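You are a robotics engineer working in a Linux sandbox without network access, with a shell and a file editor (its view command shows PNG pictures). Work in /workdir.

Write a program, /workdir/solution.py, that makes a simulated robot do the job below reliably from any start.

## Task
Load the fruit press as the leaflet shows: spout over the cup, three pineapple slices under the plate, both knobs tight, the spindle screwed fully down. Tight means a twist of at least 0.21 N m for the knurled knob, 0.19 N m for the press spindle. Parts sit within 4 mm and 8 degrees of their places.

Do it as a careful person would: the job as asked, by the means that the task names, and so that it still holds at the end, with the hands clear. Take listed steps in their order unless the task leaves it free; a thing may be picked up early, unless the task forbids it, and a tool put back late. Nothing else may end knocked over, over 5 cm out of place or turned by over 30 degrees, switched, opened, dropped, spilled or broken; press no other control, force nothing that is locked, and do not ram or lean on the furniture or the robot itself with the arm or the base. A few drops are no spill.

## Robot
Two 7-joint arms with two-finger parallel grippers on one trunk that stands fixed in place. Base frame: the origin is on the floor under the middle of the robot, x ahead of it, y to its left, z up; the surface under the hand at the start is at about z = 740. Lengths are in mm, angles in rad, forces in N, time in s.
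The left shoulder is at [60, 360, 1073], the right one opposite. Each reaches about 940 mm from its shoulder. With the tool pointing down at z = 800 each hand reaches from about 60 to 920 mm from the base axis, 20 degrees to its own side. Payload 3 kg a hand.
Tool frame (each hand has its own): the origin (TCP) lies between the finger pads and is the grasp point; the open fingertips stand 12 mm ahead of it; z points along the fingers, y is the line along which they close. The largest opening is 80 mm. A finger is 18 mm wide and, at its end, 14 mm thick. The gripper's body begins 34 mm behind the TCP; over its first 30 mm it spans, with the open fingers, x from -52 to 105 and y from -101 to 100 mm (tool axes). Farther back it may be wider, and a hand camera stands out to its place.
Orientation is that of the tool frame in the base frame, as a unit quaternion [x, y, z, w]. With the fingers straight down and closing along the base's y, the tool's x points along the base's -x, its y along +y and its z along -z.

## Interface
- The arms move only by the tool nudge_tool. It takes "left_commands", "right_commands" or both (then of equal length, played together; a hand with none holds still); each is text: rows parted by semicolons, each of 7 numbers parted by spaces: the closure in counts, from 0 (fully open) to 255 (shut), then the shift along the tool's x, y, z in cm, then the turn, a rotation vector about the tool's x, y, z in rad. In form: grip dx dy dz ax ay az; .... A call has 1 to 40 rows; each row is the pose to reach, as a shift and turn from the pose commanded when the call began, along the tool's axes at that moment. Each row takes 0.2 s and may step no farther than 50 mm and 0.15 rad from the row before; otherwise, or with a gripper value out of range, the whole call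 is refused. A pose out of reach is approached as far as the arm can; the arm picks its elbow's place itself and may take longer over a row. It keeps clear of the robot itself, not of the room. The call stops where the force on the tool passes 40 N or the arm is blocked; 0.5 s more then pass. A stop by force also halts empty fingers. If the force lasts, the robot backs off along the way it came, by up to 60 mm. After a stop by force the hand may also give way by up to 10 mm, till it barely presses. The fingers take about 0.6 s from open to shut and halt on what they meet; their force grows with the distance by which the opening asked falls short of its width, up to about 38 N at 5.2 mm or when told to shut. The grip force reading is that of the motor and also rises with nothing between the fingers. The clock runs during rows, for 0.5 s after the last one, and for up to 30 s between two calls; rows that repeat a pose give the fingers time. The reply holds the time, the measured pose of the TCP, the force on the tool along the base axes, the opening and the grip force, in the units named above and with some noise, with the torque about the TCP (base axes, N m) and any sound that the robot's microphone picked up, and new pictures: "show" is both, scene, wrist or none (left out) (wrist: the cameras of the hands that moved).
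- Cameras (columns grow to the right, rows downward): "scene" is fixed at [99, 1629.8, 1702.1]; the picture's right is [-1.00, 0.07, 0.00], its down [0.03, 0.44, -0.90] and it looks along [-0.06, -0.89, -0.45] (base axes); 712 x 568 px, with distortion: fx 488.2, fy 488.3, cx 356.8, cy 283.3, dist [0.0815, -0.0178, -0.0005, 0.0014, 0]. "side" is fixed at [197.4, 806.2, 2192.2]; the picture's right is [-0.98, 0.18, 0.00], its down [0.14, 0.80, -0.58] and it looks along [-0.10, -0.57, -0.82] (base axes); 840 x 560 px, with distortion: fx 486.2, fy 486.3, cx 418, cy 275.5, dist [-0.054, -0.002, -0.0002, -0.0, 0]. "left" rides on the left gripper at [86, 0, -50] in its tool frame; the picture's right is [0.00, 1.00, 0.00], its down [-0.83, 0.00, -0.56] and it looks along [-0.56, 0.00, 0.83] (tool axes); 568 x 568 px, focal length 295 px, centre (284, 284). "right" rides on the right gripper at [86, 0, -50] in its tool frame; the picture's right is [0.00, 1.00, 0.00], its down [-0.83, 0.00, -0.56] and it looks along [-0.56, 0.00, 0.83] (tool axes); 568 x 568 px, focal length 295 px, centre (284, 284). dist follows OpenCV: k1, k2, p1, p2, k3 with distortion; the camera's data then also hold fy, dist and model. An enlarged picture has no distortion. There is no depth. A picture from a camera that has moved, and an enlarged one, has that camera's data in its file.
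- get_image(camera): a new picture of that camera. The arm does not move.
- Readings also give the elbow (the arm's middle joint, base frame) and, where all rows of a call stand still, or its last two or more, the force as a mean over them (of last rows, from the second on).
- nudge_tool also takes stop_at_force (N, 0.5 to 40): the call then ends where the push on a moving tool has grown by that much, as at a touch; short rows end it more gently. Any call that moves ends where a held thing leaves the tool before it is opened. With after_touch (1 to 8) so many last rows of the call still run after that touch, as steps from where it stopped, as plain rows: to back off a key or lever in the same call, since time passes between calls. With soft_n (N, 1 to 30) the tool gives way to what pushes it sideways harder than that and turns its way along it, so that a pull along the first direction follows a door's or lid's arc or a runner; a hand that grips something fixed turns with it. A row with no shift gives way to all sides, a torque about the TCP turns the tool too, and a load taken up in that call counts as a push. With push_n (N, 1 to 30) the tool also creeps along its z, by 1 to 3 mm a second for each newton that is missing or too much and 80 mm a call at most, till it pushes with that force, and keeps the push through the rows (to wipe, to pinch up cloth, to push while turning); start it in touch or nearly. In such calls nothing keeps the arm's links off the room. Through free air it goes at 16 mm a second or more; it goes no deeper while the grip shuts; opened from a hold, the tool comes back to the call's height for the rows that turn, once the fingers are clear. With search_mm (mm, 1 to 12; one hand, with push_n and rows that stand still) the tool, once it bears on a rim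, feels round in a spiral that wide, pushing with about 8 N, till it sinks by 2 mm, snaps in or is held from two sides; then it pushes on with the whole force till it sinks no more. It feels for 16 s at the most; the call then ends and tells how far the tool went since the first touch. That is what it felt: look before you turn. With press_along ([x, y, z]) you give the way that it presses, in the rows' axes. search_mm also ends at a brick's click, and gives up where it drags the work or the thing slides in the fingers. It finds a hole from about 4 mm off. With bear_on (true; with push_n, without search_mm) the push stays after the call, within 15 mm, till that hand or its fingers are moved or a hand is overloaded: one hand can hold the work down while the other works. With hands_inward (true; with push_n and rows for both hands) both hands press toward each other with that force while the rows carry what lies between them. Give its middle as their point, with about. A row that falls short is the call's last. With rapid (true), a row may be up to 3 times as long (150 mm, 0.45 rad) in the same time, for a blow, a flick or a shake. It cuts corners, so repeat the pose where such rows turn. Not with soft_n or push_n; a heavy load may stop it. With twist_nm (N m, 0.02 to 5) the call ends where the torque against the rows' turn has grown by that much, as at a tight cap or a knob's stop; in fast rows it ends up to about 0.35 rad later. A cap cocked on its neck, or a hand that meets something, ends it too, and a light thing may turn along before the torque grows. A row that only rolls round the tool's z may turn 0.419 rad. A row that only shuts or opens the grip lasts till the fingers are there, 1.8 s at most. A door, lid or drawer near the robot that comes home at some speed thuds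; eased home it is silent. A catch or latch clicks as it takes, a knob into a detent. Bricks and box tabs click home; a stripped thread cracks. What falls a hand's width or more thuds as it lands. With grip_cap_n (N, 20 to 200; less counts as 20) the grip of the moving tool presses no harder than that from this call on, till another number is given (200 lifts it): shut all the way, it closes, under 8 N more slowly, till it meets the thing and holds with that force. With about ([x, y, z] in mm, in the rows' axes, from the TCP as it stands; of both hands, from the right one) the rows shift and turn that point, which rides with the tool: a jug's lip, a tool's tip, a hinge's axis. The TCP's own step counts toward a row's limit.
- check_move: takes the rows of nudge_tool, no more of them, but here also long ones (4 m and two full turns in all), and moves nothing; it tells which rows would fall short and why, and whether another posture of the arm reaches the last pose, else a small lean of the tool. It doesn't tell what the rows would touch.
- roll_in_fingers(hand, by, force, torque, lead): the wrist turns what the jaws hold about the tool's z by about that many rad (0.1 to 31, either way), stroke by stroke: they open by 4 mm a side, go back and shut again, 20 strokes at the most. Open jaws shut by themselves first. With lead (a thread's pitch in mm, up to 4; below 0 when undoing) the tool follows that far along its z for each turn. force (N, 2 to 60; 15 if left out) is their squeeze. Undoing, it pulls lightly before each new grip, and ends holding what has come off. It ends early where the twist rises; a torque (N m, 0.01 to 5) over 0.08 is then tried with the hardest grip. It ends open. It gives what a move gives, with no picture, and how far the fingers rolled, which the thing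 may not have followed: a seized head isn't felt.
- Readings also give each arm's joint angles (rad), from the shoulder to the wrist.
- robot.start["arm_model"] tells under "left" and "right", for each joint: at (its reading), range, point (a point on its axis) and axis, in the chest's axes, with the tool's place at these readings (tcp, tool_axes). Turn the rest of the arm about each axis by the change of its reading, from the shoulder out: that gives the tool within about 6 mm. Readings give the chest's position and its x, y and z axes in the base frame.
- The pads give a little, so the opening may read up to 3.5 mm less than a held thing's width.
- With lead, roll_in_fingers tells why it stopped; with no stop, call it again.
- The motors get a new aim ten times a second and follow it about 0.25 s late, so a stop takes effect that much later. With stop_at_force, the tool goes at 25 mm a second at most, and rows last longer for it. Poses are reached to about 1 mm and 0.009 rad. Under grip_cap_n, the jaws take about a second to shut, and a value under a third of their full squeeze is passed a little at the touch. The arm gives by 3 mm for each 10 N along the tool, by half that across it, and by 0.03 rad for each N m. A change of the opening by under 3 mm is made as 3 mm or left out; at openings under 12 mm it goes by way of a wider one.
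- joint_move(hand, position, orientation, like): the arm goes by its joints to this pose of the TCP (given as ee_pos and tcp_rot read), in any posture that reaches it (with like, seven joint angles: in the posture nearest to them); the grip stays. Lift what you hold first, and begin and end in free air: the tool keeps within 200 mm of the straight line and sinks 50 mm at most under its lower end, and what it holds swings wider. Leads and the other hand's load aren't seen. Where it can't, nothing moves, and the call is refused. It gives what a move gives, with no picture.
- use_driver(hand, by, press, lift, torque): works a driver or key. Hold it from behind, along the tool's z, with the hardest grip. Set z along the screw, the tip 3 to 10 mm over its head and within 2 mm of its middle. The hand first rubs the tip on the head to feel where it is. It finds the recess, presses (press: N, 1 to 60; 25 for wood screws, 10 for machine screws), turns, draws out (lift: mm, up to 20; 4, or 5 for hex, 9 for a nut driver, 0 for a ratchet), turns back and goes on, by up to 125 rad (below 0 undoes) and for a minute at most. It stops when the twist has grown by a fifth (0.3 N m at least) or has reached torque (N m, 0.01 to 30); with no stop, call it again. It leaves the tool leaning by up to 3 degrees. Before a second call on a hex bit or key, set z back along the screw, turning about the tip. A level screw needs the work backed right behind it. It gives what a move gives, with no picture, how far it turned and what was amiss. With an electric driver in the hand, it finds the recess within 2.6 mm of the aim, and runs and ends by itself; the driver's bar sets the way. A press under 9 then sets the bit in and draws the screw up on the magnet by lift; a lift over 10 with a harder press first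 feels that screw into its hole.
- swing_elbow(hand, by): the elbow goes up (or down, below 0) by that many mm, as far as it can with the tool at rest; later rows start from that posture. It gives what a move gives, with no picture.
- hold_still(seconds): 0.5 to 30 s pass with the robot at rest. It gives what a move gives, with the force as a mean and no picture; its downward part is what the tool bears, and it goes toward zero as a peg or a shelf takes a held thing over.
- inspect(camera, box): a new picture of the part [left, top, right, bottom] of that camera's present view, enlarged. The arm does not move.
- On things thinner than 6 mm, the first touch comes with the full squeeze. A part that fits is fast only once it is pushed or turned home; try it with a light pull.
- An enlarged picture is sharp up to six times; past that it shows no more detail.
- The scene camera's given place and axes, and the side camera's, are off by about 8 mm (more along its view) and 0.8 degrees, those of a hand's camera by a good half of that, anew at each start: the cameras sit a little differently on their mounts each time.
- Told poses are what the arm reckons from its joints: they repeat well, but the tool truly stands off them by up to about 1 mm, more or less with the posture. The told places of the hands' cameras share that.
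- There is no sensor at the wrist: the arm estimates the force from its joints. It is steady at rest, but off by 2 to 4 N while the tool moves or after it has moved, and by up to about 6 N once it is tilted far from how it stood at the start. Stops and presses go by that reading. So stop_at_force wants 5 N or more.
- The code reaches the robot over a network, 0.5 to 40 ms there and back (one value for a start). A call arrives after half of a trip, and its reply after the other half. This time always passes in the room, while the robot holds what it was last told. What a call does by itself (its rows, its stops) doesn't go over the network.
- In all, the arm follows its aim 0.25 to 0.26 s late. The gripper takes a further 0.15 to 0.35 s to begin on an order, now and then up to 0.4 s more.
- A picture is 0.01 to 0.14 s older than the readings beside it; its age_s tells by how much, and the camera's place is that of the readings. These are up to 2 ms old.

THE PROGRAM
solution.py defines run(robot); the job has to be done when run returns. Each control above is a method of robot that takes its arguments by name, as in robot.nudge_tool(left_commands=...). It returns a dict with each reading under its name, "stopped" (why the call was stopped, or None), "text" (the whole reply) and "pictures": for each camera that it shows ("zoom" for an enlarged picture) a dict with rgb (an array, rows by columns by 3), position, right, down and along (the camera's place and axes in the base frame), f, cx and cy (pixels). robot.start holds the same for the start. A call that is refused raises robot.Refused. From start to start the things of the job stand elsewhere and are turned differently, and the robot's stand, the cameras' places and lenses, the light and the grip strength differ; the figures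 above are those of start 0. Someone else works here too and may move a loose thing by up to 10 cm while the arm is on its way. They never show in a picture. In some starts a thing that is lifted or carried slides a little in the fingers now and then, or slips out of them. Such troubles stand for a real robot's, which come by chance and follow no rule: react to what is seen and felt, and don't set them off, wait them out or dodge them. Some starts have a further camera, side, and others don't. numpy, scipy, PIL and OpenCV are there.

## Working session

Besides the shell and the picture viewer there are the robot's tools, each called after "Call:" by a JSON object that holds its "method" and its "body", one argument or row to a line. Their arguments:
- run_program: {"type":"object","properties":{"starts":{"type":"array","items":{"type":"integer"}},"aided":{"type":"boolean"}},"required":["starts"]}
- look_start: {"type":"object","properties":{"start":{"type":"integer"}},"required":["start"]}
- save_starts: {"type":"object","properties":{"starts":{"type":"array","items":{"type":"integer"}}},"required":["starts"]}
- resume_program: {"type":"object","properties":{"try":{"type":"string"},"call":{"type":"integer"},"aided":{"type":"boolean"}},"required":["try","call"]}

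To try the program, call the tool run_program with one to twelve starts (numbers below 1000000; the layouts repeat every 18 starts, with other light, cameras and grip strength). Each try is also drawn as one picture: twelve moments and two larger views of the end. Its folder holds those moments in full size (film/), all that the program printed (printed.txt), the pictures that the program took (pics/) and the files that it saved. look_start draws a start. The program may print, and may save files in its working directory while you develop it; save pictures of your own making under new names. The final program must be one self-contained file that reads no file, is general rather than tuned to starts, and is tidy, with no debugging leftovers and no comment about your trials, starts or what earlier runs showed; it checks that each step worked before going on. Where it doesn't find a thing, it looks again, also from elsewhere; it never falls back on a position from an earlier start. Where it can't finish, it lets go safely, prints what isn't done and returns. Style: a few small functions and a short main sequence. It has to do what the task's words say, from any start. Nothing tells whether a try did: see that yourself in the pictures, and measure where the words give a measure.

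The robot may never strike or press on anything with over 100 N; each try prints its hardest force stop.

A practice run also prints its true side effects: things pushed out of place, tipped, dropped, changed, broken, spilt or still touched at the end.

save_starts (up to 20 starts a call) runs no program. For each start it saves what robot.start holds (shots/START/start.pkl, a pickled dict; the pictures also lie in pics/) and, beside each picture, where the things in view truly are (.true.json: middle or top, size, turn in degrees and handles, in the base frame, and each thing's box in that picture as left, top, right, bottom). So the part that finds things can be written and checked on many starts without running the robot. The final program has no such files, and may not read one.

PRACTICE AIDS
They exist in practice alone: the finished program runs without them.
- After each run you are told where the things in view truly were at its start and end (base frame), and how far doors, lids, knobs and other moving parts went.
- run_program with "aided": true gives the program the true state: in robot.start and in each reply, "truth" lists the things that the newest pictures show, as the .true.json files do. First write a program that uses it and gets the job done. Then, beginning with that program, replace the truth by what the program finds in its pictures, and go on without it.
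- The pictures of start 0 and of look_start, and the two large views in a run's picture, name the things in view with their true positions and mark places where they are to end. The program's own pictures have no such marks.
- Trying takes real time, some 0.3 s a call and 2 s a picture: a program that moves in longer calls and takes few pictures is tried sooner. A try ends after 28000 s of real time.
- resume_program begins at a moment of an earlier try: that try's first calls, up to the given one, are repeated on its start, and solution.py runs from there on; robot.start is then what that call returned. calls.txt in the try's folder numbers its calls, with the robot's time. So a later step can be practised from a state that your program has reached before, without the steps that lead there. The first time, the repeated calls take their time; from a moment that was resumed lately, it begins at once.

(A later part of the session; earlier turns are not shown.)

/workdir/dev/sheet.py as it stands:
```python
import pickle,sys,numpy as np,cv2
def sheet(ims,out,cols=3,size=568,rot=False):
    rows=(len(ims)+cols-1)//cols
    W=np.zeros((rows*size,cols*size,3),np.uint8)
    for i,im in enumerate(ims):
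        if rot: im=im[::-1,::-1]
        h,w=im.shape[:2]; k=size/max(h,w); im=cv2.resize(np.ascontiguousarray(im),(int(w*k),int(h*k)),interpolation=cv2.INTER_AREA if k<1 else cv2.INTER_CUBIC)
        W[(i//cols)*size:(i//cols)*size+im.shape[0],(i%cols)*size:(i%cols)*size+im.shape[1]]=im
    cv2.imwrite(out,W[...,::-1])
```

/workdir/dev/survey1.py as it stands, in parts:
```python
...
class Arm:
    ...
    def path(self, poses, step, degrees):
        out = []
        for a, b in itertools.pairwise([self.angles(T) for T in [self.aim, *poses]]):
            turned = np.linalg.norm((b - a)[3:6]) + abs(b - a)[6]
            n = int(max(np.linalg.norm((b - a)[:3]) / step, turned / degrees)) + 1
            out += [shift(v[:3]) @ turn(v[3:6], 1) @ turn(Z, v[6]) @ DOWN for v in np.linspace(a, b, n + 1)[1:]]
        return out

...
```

View /workdir/pics/t.png

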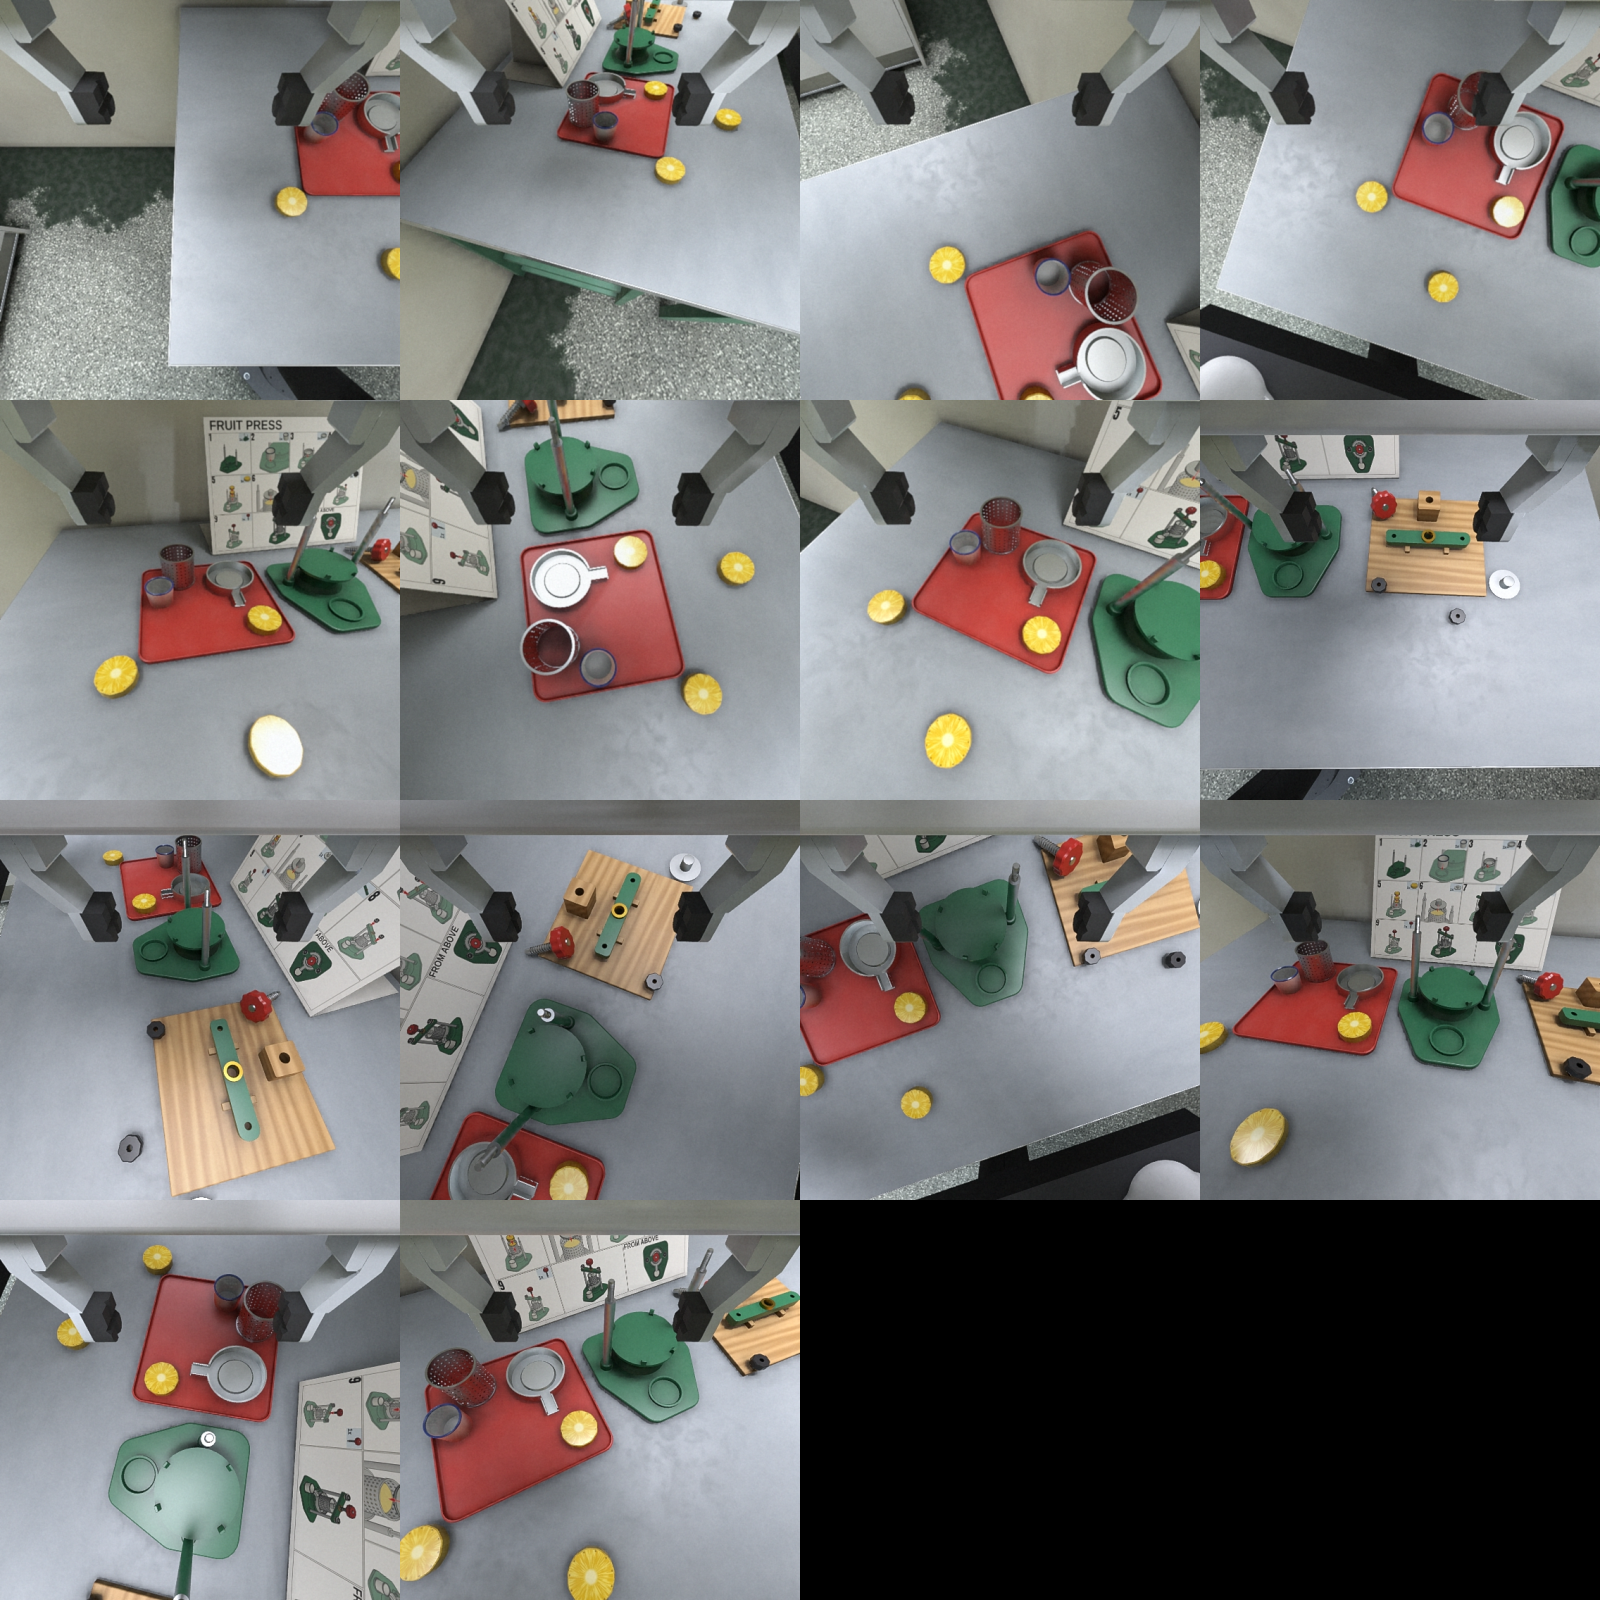

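```bash
cd /workdir && sed -i '/^            print(a.side,st/d' solution.py && python3 -c "
import pickle,sys
sys.path.insert(0,'dev')
from sheet import sheet
S=pickle.load(open('runs/003_start0/shots.pkl','rb'))
g=lambda t:[s['rgb'] for s in S if s['tag']==t]
sheet(g('frame')[:2]+g('frame')[4:5]+g('cup')[1:2]+g('sleeve')[1:2]+g('pan')[:2]+g('slice')[1:2]+g('plate')[1:2]+g('knob')[:1]+g('knob')[2:]+g('knob2')[1:2],'pics/t.png',4,460,rot=True)
"
```

```text
(no output)
```

View /workdir/pics/t.png

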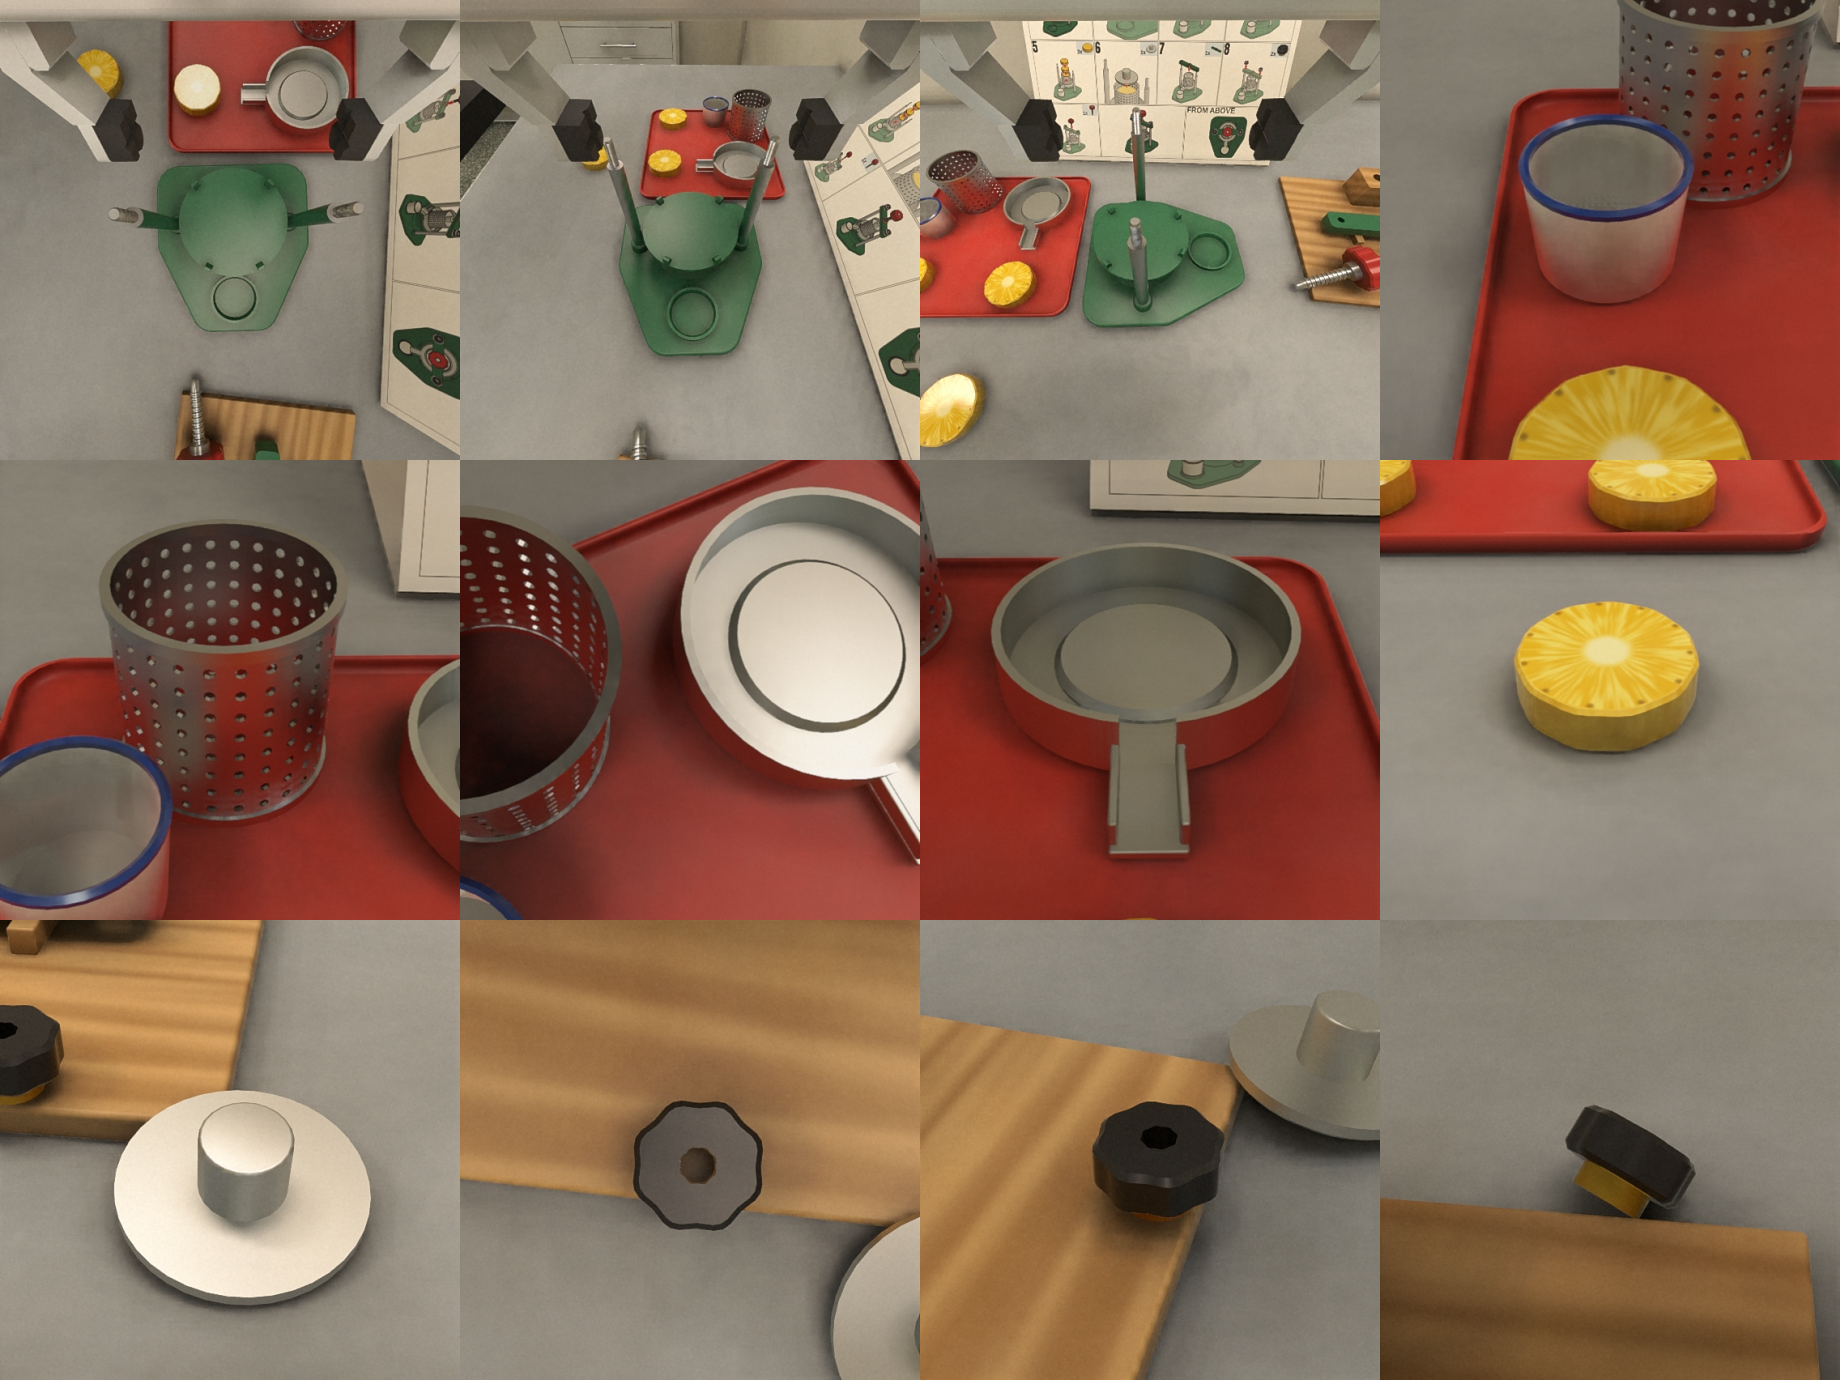

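Call:
{"method": "run_program", "body": {
  "starts": [0,3,4,6,7,8,9,12,13,16]
}}

```text
start 0: the program ran to its end; ended at 60 s after 46 calls; force stops 0; side effects: none; picture: runs/015_start0/film.png
truly, at the start (base frame, mm): fruit press frame middle [673.0, -36.0, 829.0], turned 1.0 degrees; juice cup middle [725.0, 305.0, 764.0], turned -90.0 degrees; spouted juice pan middle [747.0, 157.0, 755.0], turned -90.0 degrees; perforated sleeve middle [785.0, 265.0, 779.0], turned -90.0 degrees; pineapple slice middle [638.0, 301.0, 752.0], turned -90.0 degrees; pineapple slice middle [502.0, 183.0, 748.0], turned -27.0 degrees; pineapple slice middle [629.0, 161.0, 752.0], turned -163.0 degrees; press plate middle [555.0, -463.0, 757.0], turned 93.0 degrees; press crossbar middle [703.0, -350.0, 770.0], turned -97.0 degrees; knurled knob middle [815.0, -441.0, 754.0], turned -20.0 degrees; knurled knob middle [597.0, -399.0, 759.0], turned 88.0 degrees; press spindle middle [631.0, -241.0, 765.0], turned 100.0 degrees; press parts board middle [703.0, -350.0, 765.0], turned -97.0 degrees; red press tray middle [710.0, 215.0, 745.0], turned -90.0 degrees; fruit press leaflet middle [967.0, -32.0, 873.0], turned -93.0 degrees
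truly, at the end (base frame, mm): fruit press frame middle [673.0, -36.0, 829.0], turned 1.0 degrees; juice cup middle [725.0, 305.0, 764.0], turned -90.0 degrees; spouted juice pan middle [747.0, 157.0, 755.0], turned -90.0 degrees; perforated sleeve middle [785.0, 265.0, 779.0], turned -90.0 degrees; pineapple slice middle [638.0, 301.0, 752.0], turned -90.0 degrees; pineapple slice middle [502.0, 183.0, 748.0], turned -27.0 degrees; pineapple slice middle [629.0, 161.0, 752.0], turned -163.0 degrees; press plate middle [555.0, -463.0, 757.0], turned 93.0 degrees; press crossbar middle [703.0, -350.0, 770.0], turned -97.0 degrees; knurled knob middle [815.0, -441.0, 754.0], turned -20.0 degrees; knurled knob middle [597.0, -399.0, 759.0], turned 88.0 degrees; press spindle middle [631.0, -241.0, 765.0], turned 100.0 degrees

start 3: the program ran to its end; ended at 57 s after 46 calls; force stops 0; side effects: none; picture: runs/015_start3/film.png
truly, at the start (base frame, mm): fruit press frame middle [670.0, -56.0, 829.0], turned -89.0 degrees; juice cup middle [697.0, 383.0, 760.0], turned -47.0 degrees; spouted juice pan middle [697.0, 157.0, 755.0], turned -90.0 degrees; perforated sleeve middle [735.0, 265.0, 779.0], turned -90.0 degrees; pineapple slice middle [525.0, 375.0, 748.0], turned 171.0 degrees; pineapple slice middle [448.0, 231.0, 748.0], turned 8.0 degrees; pineapple slice middle [573.0, 127.0, 752.0], turned -24.0 degrees; press plate middle [503.0, -438.0, 751.0], turned 92.0 degrees; press crossbar middle [654.0, -302.0, 770.0], turned -89.0 degrees; knurled knob middle [566.0, -197.0, 759.0], turned -83.0 degrees; knurled knob middle [576.0, -354.0, 759.0], turned -124.0 degrees; press spindle middle [602.0, -262.0, 767.0], turned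 32.0 degrees; press parts board middle [654.0, -302.0, 765.0], turned -89.0 degrees; red press tray middle [660.0, 215.0, 745.0], turned -90.0 degrees
truly, at the end (base frame, mm): fruit press frame middle [670.0, -56.0, 829.0], turned -89.0 degrees; juice cup middle [697.0, 383.0, 760.0], turned -47.0 degrees; spouted juice pan middle [697.0, 157.0, 755.0], turned -90.0 degrees; perforated sleeve middle [735.0, 265.0, 779.0], turned -90.0 degrees; pineapple slice middle [525.0, 375.0, 748.0], turned 171.0 degrees; pineapple slice middle [448.0, 231.0, 748.0], turned 8.0 degrees; pineapple slice middle [573.0, 127.0, 752.0], turned -24.0 degrees; press plate middle [503.0, -438.0, 751.0], turned 92.0 degrees; press crossbar middle [654.0, -302.0, 770.0], turned -89.0 degrees; knurled knob middle [566.0, -197.0, 759.0], turned -83.0 degrees; knurled knob middle [576.0, -354.0, 759.0], turned -124.0 degrees; press spindle middle [602.0, -262.0, 767.0], turned 32.0 degrees; press parts board middle [654.0, -302.0, 765.0], turned -89.0 degrees

start 4: the program ran to its end; ended at 57 s after 46 calls; force stops 0; side effects: none; picture: runs/015_start4/film.png
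truly, at the start (base frame, mm): fruit press frame middle [598.0, -50.0, 829.0], turned -91.0 degrees; juice cup middle [721.0, 377.0, 760.0], turned 75.0 degrees; spouted juice pan middle [662.0, 140.0, 755.0], turned -89.0 degrees; perforated sleeve middle [697.0, 248.0, 779.0], turned -89.0 degrees; pineapple slice middle [549.0, 281.0, 752.0], turned -89.0 degrees; pineapple slice middle [392.0, 233.0, 748.0], turned 16.0 degrees; pineapple slice middle [553.0, 109.0, 752.0], turned 11.0 degrees; press plate middle [460.0, -340.0, 757.0], turned 38.0 degrees; press crossbar middle [596.0, -314.0, 770.0], turned -86.0 degrees; knurled knob middle [721.0, -321.0, 749.0], turned 27.0 degrees; knurled knob middle [471.0, -441.0, 754.0], turned -80.0 degrees; press spindle middle [672.0, -234.0, 767.0], turned -118.0 degrees; press parts board middle [596.0, -314.0, 765.0], turned -86.0 degrees; red press tray middle [623.0, 197.0, 745.0], turned -89.0 degrees; fruit press leaflet middle [859.0, -120.0, 873.0], turned -90.0 degrees
truly, at the end (base frame, mm): fruit press frame middle [598.0, -50.0, 829.0], turned -91.0 degrees; juice cup middle [721.0, 377.0, 760.0], turned 75.0 degrees; spouted juice pan middle [662.0, 140.0, 755.0], turned -89.0 degrees; perforated sleeve middle [697.0, 248.0, 779.0], turned -89.0 degrees; pineapple slice middle [549.0, 281.0, 752.0], turned -89.0 degrees; pineapple slice middle [392.0, 233.0, 748.0], turned 16.0 degrees; pineapple slice middle [553.0, 109.0, 752.0], turned 11.0 degrees; press plate middle [460.0, -340.0, 757.0], turned 38.0 degrees; press crossbar middle [596.0, -314.0, 770.0], turned -86.0 degrees; knurled knob middle [721.0, -321.0, 749.0], turned 27.0 degrees; knurled knob middle [471.0, -441.0, 754.0],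 turned -80.0 degrees; press spindle middle [672.0, -234.0, 767.0], turned -118.0 degrees; press parts board middle [596.0, -314.0, 765.0], turned -86.0 degrees

start 6: the program ran to its end; ended at 58 s after 46 calls; force stops 0; side effects: none; picture: runs/015_start6/film.png
truly, at the start (base frame, mm): fruit press frame middle [717.0, -3.0, 829.0], turned 174.0 degrees; juice cup middle [703.0, 332.0, 764.0], turned -157.0 degrees; spouted juice pan middle [756.0, 204.0, 755.0], turned -91.0 degrees; perforated sleeve middle [770.0, 435.0, 775.0], turned 59.0 degrees; pineapple slice middle [546.0, 274.0, 748.0], turned -171.0 degrees; pineapple slice middle [545.0, 397.0, 748.0], turned -158.0 degrees; pineapple slice middle [633.0, 171.0, 752.0], turned 143.0 degrees; press plate middle [609.0, -287.0, 761.0], turned 87.0 degrees; press crossbar middle [700.0, -255.0, 770.0], turned -90.0 degrees; knurled knob middle [784.0, -327.0, 759.0], turned -142.0 degrees; knurled knob middle [675.0, -385.0, 751.0], turned 49.0 degrees; press spindle middle [807.0, -220.0, 762.0], turned -81.0 degrees; press parts board middle [700.0, -255.0, 765.0], turned -90.0 degrees; red press tray middle [720.0, 263.0, 745.0], turned -91.0 degrees
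truly, at the end (base frame, mm): fruit press frame middle [717.0, -3.0, 829.0], turned 174.0 degrees; juice cup middle [703.0, 332.0, 764.0], turned -157.0 degrees; spouted juice pan middle [756.0, 204.0, 755.0], turned -91.0 degrees; perforated sleeve middle [770.0, 435.0, 775.0], turned 59.0 degrees; pineapple slice middle [546.0, 274.0, 748.0], turned -171.0 degrees; pineapple slice middle [545.0, 397.0, 748.0], turned -158.0 degrees; pineapple slice middle [633.0, 171.0, 752.0], turned 143.0 degrees; press plate middle [609.0, -287.0, 761.0], turned 87.0 degrees; press crossbar middle [700.0, -255.0, 770.0], turned -90.0 degrees; knurled knob middle [784.0, -327.0, 759.0], turned -142.0 degrees; knurled knob middle [675.0, -385.0, 751.0], turned 49.0 degrees; press spindle middle [807.0, -220.0, 762.0], turned -81.0 degrees

start 7: the program ran to its end; ended at 57 s after 46 calls; force stops 0; side effects: none; picture: runs/015_start7/film.png
truly, at the start (base frame, mm): fruit press frame middle [632.0, -151.0, 829.0], turned 90.0 degrees; juice cup middle [682.0, 189.0, 764.0], turned -89.0 degrees; spouted juice pan middle [707.0, 41.0, 755.0], turned -89.0 degrees; perforated sleeve middle [743.0, 150.0, 779.0], turned -89.0 degrees; pineapple slice middle [439.0, 136.0, 748.0], turned 165.0 degrees; pineapple slice middle [596.0, 98.0, 752.0], turned -39.0 degrees; pineapple slice middle [597.0, 12.0, 752.0], turned 11.0 degrees; press plate middle [573.0, -398.0, 761.0], turned 131.0 degrees; press crossbar middle [664.0, -403.0, 770.0], turned -93.0 degrees; knurled knob middle [755.0, -333.0, 759.0], turned -55.0 degrees; knurled knob middle [568.0, -541.0, 749.0], turned -28.0 degrees; press spindle middle [795.0, -454.0, 762.0], turned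 24.0 degrees; press parts board middle [664.0, -403.0, 765.0], turned -93.0 degrees; red press tray middle [668.0, 99.0, 745.0], turned -89.0 degrees; fruit press leaflet middle [912.0, -140.0, 873.0], turned -92.0 degrees
truly, at the end (base frame, mm): fruit press frame middle [632.0, -151.0, 829.0], turned 90.0 degrees; juice cup middle [682.0, 189.0, 764.0], turned -89.0 degrees; spouted juice pan middle [707.0, 41.0, 755.0], turned -89.0 degrees; perforated sleeve middle [743.0, 150.0, 779.0], turned -89.0 degrees; pineapple slice middle [439.0, 136.0, 748.0], turned 165.0 degrees; pineapple slice middle [596.0, 98.0, 752.0], turned -39.0 degrees; pineapple slice middle [597.0, 12.0, 752.0], turned 11.0 degrees; press plate middle [573.0, -398.0, 761.0], turned 131.0 degrees; press crossbar middle [664.0, -403.0, 770.0], turned -93.0 degrees; knurled knob middle [755.0, -333.0, 759.0], turned -55.0 degrees; knurled knob middle [568.0, -541.0, 749.0], turned -28.0 degrees; press spindle middle [795.0, -454.0, 762.0], turned 24.0 degrees; press parts board middle [664.0, -403.0, 765.0], turned -93.0 degrees

start 8: the program ran to its end; ended at 57 s after 46 calls; force stops 0; side effects: none; picture: runs/015_start8/film.png
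truly, at the start (base frame, mm): fruit press frame middle [600.0, -50.0, 829.0], turned -90.0 degrees; juice cup middle [681.0, 295.0, 764.0], turned -43.0 degrees; spouted juice pan middle [647.0, 157.0, 755.0], turned -90.0 degrees; perforated sleeve middle [672.0, 384.0, 775.0], turned -87.0 degrees; pineapple slice middle [557.0, 292.0, 752.0], turned -157.0 degrees; pineapple slice middle [366.0, 317.0, 748.0], turned -103.0 degrees; pineapple slice middle [538.0, 129.0, 752.0], turned 10.0 degrees; press plate middle [532.0, -451.0, 757.0], turned -123.0 degrees; press crossbar middle [596.0, -309.0, 770.0], turned -92.0 degrees; knurled knob middle [720.0, -191.0, 751.0], turned -62.0 degrees; knurled knob middle [433.0, -400.0, 749.0], turned 178.0 degrees; press spindle middle [544.0, -205.0, 765.0], turned 88.0 degrees; red press tray middle [610.0, 215.0, 745.0], turned -90.0 degrees; press parts board middle [596.0, -309.0, 765.0], turned -92.0 degrees; fruit press leaflet middle [871.0, -66.0, 873.0], turned -91.0 degrees
truly, at the end (base frame, mm): fruit press frame middle [600.0, -50.0, 829.0], turned -90.0 degrees; juice cup middle [681.0, 295.0, 764.0], turned -43.0 degrees; spouted juice pan middle [647.0, 157.0, 755.0], turned -90.0 degrees; perforated sleeve middle [672.0, 384.0, 775.0], turned -87.0 degrees; pineapple slice middle [557.0, 292.0, 752.0], turned -157.0 degrees; pineapple slice middle [366.0, 317.0, 748.0], turned -103.0 degrees; pineapple slice middle [538.0, 129.0, 752.0], turned 10.0 degrees; press plate middle [532.0, -451.0, 757.0], turned -123.0 degrees; press crossbar middle [596.0, -309.0, 770.0], turned -92.0 degrees; knurled knob middle [720.0, -191.0, 751.0], turned -62.0 degrees; knurled knob middle [433.0, -400.0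, 749.0], turned 178.0 degrees; press spindle middle [544.0, -205.0, 765.0], turned 88.0 degrees; press parts board middle [596.0, -309.0, 765.0], turned -92.0 degrees

start 9: the program ran to its end; ended at 57 s after 46 calls; force stops 0; side effects: none; picture: runs/015_start9/film.png
truly, at the start (base frame, mm): fruit press frame middle [604.0, -150.0, 829.0], turned -90.0 degrees; juice cup middle [673.0, 269.0, 760.0], turned -114.0 degrees; spouted juice pan middle [647.0, 57.0, 755.0], turned -90.0 degrees; perforated sleeve middle [685.0, 165.0, 779.0], turned -90.0 degrees; pineapple slice middle [555.0, 195.0, 752.0], turned 100.0 degrees; pineapple slice middle [577.0, 285.0, 748.0], turned 169.0 degrees; pineapple slice middle [528.0, 60.0, 752.0], turned -16.0 degrees; press plate middle [434.0, -446.0, 751.0], turned -147.0 degrees; press crossbar middle [618.0, -404.0, 770.0], turned -83.0 degrees; knurled knob middle [524.0, -373.0, 759.0], turned 154.0 degrees; knurled knob middle [563.0, -525.0, 759.0], turned -128.0 degrees; press spindle middle [671.0, -351.0, 767.0], turned -131.0 degrees; press parts board middle [618.0, -404.0, 765.0], turned -83.0 degrees; fruit press leaflet middle [864.0, -167.0, 873.0], turned -91.0 degrees; red press tray middle [610.0, 115.0, 745.0], turned -90.0 degrees
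truly, at the end (base frame, mm): fruit press frame middle [604.0, -150.0, 829.0], turned -90.0 degrees; juice cup middle [673.0, 269.0, 760.0], turned -114.0 degrees; spouted juice pan middle [647.0, 57.0, 755.0], turned -90.0 degrees; perforated sleeve middle [685.0, 165.0, 779.0], turned -90.0 degrees; pineapple slice middle [555.0, 195.0, 752.0], turned 100.0 degrees; pineapple slice middle [577.0, 285.0, 748.0], turned 169.0 degrees; pineapple slice middle [528.0, 60.0, 752.0], turned -16.0 degrees; press plate middle [434.0, -446.0, 751.0], turned -147.0 degrees; press crossbar middle [618.0, -404.0, 770.0], turned -83.0 degrees; knurled knob middle [524.0, -373.0, 759.0], turned 154.0 degrees; knurled knob middle [563.0, -525.0, 759.0], turned -128.0 degrees; press spindle middle [671.0, -351.0, 767.0], turned -131.0 degrees; press parts board middle [618.0, -404.0, 765.0], turned -83.0 degrees

start 12: the program ran to its end; ended at 58 s after 46 calls; force stops 0; side effects: none; picture: runs/015_start12/film.png
truly, at the start (base frame, mm): fruit press frame middle [587.0, -56.0, 829.0], turned 91.0 degrees; juice cup middle [588.0, 301.0, 764.0], turned -67.0 degrees; spouted juice pan middle [648.0, 157.0, 755.0], turned -90.0 degrees; perforated sleeve middle [685.0, 265.0, 779.0], turned -90.0 degrees; pineapple slice middle [427.0, 336.0, 748.0], turned -46.0 degrees; pineapple slice middle [372.0, 190.0, 748.0], turned -31.0 degrees; pineapple slice middle [522.0, 134.0, 752.0], turned 70.0 degrees; press plate middle [501.0, -323.0, 761.0], turned -43.0 degrees; press crossbar middle [600.0, -305.0, 770.0], turned -90.0 degrees; knurled knob middle [479.0, -196.0, 751.0], turned 38.0 degrees; knurled knob middle [455.0, -425.0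, 749.0], turned -100.0 degrees; press spindle middle [661.0, -236.0, 767.0], turned 154.0 degrees; press parts board middle [600.0, -305.0, 765.0], turned -90.0 degrees; red press tray middle [610.0, 215.0, 745.0], turned -90.0 degrees; fruit press leaflet middle [867.0, -82.0, 873.0], turned -90.0 degrees
truly, at the end (base frame, mm): fruit press frame middle [587.0, -56.0, 829.0], turned 91.0 degrees; juice cup middle [588.0, 301.0, 764.0], turned -67.0 degrees; spouted juice pan middle [648.0, 157.0, 755.0], turned -90.0 degrees; perforated sleeve middle [685.0, 265.0, 779.0], turned -90.0 degrees; pineapple slice middle [427.0, 336.0, 748.0], turned -46.0 degrees; pineapple slice middle [372.0, 190.0, 748.0], turned -31.0 degrees; pineapple slice middle [522.0, 134.0, 752.0], turned 70.0 degrees; press plate middle [501.0, -323.0, 761.0], turned -43.0 degrees; press crossbar middle [600.0, -305.0, 770.0], turned -90.0 degrees; knurled knob middle [479.0, -196.0, 751.0], turned 38.0 degrees; knurled knob middle [455.0, -425.0, 749.0], turned -100.0 degrees; press spindle middle [661.0, -236.0, 767.0], turned 154.0 degrees; press parts board middle [600.0, -305.0, 765.0], turned -90.0 degrees

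start 13: the program ran to its end; ended at 57 s after 46 calls; force stops 0; side effects: none; picture: runs/015_start13/film.png
truly, at the start (base frame, mm): fruit press frame middle [609.0, -6.0, 829.0], turned -96.0 degrees; juice cup middle [679.0, 363.0, 764.0], turned -85.0 degrees; spouted juice pan middle [714.0, 218.0, 755.0], turned -85.0 degrees; perforated sleeve middle [742.0, 329.0, 779.0], turned -85.0 degrees; pineapple slice middle [589.0, 432.0, 748.0], turned 129.0 degrees; pineapple slice middle [491.0, 272.0, 748.0], turned -56.0 degrees; pineapple slice middle [608.0, 180.0, 752.0], turned 15.0 degrees; press plate middle [484.0, -289.0, 751.0], turned 50.0 degrees; press crossbar middle [632.0, -261.0, 770.0], turned -86.0 degrees; knurled knob middle [559.0, -204.0, 759.0], turned -48.0 degrees; knurled knob middle [556.0, -404.0, 754.0], turned -5.0 degrees; press spindle middle [715.0, -205.0, 762.0], turned 175.0 degrees; press parts board middle [632.0, -261.0, 765.0], turned -86.0 degrees; red press tray middle [672.0, 272.0, 745.0], turned -85.0 degrees
truly, at the end (base frame, mm): fruit press frame middle [609.0, -6.0, 829.0], turned -96.0 degrees; juice cup middle [679.0, 363.0, 764.0], turned -85.0 degrees; spouted juice pan middle [714.0, 218.0, 755.0], turned -85.0 degrees; perforated sleeve middle [742.0, 329.0, 779.0], turned -85.0 degrees; pineapple slice middle [589.0, 432.0, 748.0], turned 129.0 degrees; pineapple slice middle [491.0, 272.0, 748.0], turned -56.0 degrees; pineapple slice middle [608.0, 180.0, 752.0], turned 15.0 degrees; press plate middle [484.0, -289.0, 751.0], turned 50.0 degrees; press crossbar middle [632.0, -261.0, 770.0], turned -86.0 degrees; knurled knob middle [559.0, -204.0, 759.0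], turned -48.0 degrees; knurled knob middle [556.0, -404.0, 754.0], turned -5.0 degrees; press spindle middle [715.0, -205.0, 762.0], turned 175.0 degrees

start 16: the program ran to its end; ended at 58 s after 46 calls; force stops 0; side effects: none; picture: runs/015_start16/film.png
truly, at the start (base frame, mm): fruit press frame middle [723.0, -53.0, 829.0], turned -93.0 degrees; juice cup middle [766.0, 381.0, 760.0], turned 159.0 degrees; spouted juice pan middle [748.0, 157.0, 755.0], turned -90.0 degrees; perforated sleeve middle [745.0, 278.0, 779.0], turned 14.0 degrees; pineapple slice middle [465.0, 228.0, 748.0], turned 108.0 degrees; pineapple slice middle [548.0, 382.0, 748.0], turned 89.0 degrees; pineapple slice middle [638.0, 129.0, 752.0], turned 10.0 degrees; press plate middle [691.0, -445.0, 757.0], turned 174.0 degrees; press crossbar middle [700.0, -305.0, 770.0], turned -90.0 degrees; knurled knob middle [787.0, -243.0, 759.0], turned -177.0 degrees; knurled knob middle [566.0, -423.0, 749.0], turned -30.0 degrees; press spindle middle [780.0, -372.0, 767.0], turned -26.0 degrees; red press tray middle [710.0, 215.0, 745.0], turned -90.0 degrees; press parts board middle [700.0, -305.0, 765.0], turned -90.0 degrees
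truly, at the end (base frame, mm): fruit press frame middle [723.0, -53.0, 829.0], turned -93.0 degrees; juice cup middle [766.0, 381.0, 760.0], turned 159.0 degrees; spouted juice pan middle [748.0, 157.0, 755.0], turned -90.0 degrees; perforated sleeve middle [745.0, 278.0, 779.0], turned 14.0 degrees; pineapple slice middle [465.0, 228.0, 748.0], turned 108.0 degrees; pineapple slice middle [548.0, 382.0, 748.0], turned 89.0 degrees; pineapple slice middle [638.0, 129.0, 752.0], turned 10.0 degrees; press plate middle [691.0, -445.0, 757.0], turned 174.0 degrees; press crossbar middle [700.0, -305.0, 770.0], turned -90.0 degrees; knurled knob middle [787.0, -243.0, 759.0], turned -177.0 degrees; knurled knob middle [566.0, -423.0, 749.0], turned -30.0 degrees; press spindle middle [780.0, -372.0, 767.0], turned -26.0 degrees
```

```bash
cd /workdir && cat dev/m3.py | head -50
```

```text
from meas import *
np.set_printoptions(precision=2,suppress=True)
def P(i,u,v): return (V(S[i]),flip(u%568,v%568))
T=lambda *a: tri([P(*x) for x in a])
print('bar holeL',T((21,105,266),(22,669,283),(23,1356,464)))
print('bar holeR',T((21,495,309),(22,1067,313),(23,1472,195)))
print('bar nut',T((21,300,287),(22,862,284),(23,1429,283)))
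print('block hole',T((21,326,60),(22,880,152),(23,1227,223),(37,1442,259)))
vs=views('bar')
for nm,x in [('holeL',[*T((21,105,266),(22,669,283),(23,1356,464))[0],4.6]),('holeR',[*T((21,495,309),(22,1067,313),(23,1472,195))[0],4.6])]:
    print(nm,fit(lambda x:[circ(x[:3],x[3])],x,vs,(3,2,2)))
print('nut',fit(lambda x:[circ(x[:3],x[3]),circ(x[:3],x[4])],[*T((21,300,287),(22,862,284),(23,1429,283))[0],13,8.5],vs,(3,2,2)))
print('block',fit(lambda x:[circ(x[:3],x[3])],[*T((21,326,60),(22,880,152),(23,1227,223),(37,1442,259))[0],7.5],vs+views('block'),(3,2,2)))
v=V(S[21])
for p in [(58,262),(541,312),(300,243),(297,325),(200,236),(195,313)]: print(p,v.on(flip(*p),774))
print('sp tip',T((24,88,903),(25,668,958),(26,1430,1097)))
print('sp cap',T((24,535,835),(21,97,488),(22,594,452)))
print('sp collar',T((24,375,858),(25,965,838),(26,1434,776)))
print('knob top',T((27,294,1439),(28,868,1412)))
print('knob hole',fit(lambda x:[circ(x[:3],x[3])],[*T((27,294,1439),(28,868,1412))[0],4.2],views('knob'),(3,2,2)))
v=V(S[27]); 
for p in [(294,1439),(372,1412),(373,1440),(320,1362),(316,1439)]: print(p,v.on(flip(p[0],p[1]%568),768))
print('plate',T((33,301,297),(34,867,338)),T((33,307,319),(34,872,269)))
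print('cup',fit(lambda x:[circ(x[:3],x[3]),circ(x[:3],x[4])],[725,305,784,26,23],views('cup'),(5,3,2,2)))
print('sleeve',fit(lambda x:[circ(x[:3],x[3]),circ(x[:3],x[4])],[785,265,814,35,32],views('sleeve'),(5,3,2,2)))
print('pan',fit(lambda x:[circ(x[:3],x[3]),circ(x[:3],x[4])],[761.5,157,766,50,47],views('pan'),(5,3,2,2)))
print('panboss',fit(lambda x:[circ(x[:3],x[3])],[761.5,157,752,29],views('pan'),(5,3,2,2)))
print('spout',T((53,803,1620),(54,1661,1476)),T((53,900,1620),(54,1655,1424)),T((53,805,1586),(54,1655,1445)))
print('slice',fit(lambda x:[circ(x[:3],x[3])],[502,183,757,28],views('slice'),(5,3,2,2)))
vs=views('framez')
print('ring',fit(lambda x:[circ(x[:3],x[3]),circ(x[:3],x[4])],[675.4,-99,754,30,26.5],vs,(2,2,2)))
v=vs[0]
for p in [(292,180),(236,369),(243,369),(349,369),(355,369),(296,368)]: print(p,v.on(flip(*p),756))
for p in [(104,100),(107,235),(201,432),(235,449),(360,447),(397,423),(478,228),(473,90),(420,36),(160,41)]: print(p,v.on(flip(*p),750))
for p in [(209,97),(190,85),(371,92),(390,78),(235,282),(226,303),(353,280),(365,299)]: print('lug',p,v.on(flip(*p),802)-[672.9,-6.4,0])
print('stud',fit(lambda x:[circ(x[:3],x[3])],[604.7,-8.1,917.5,3.3],vs[4:]+views('frame'),(2,2,2)))
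print('shoulder',fit(lambda x:[circ(x[:3],x[3])],[604.7,-8.1,891,7],vs,(2,2,2)))
print('shoulder2',fit(lambda x:[circ(x[:3],x[3])],[740.7,-4.6,891,7],vs+views('frame'),(3,2,2)))
```

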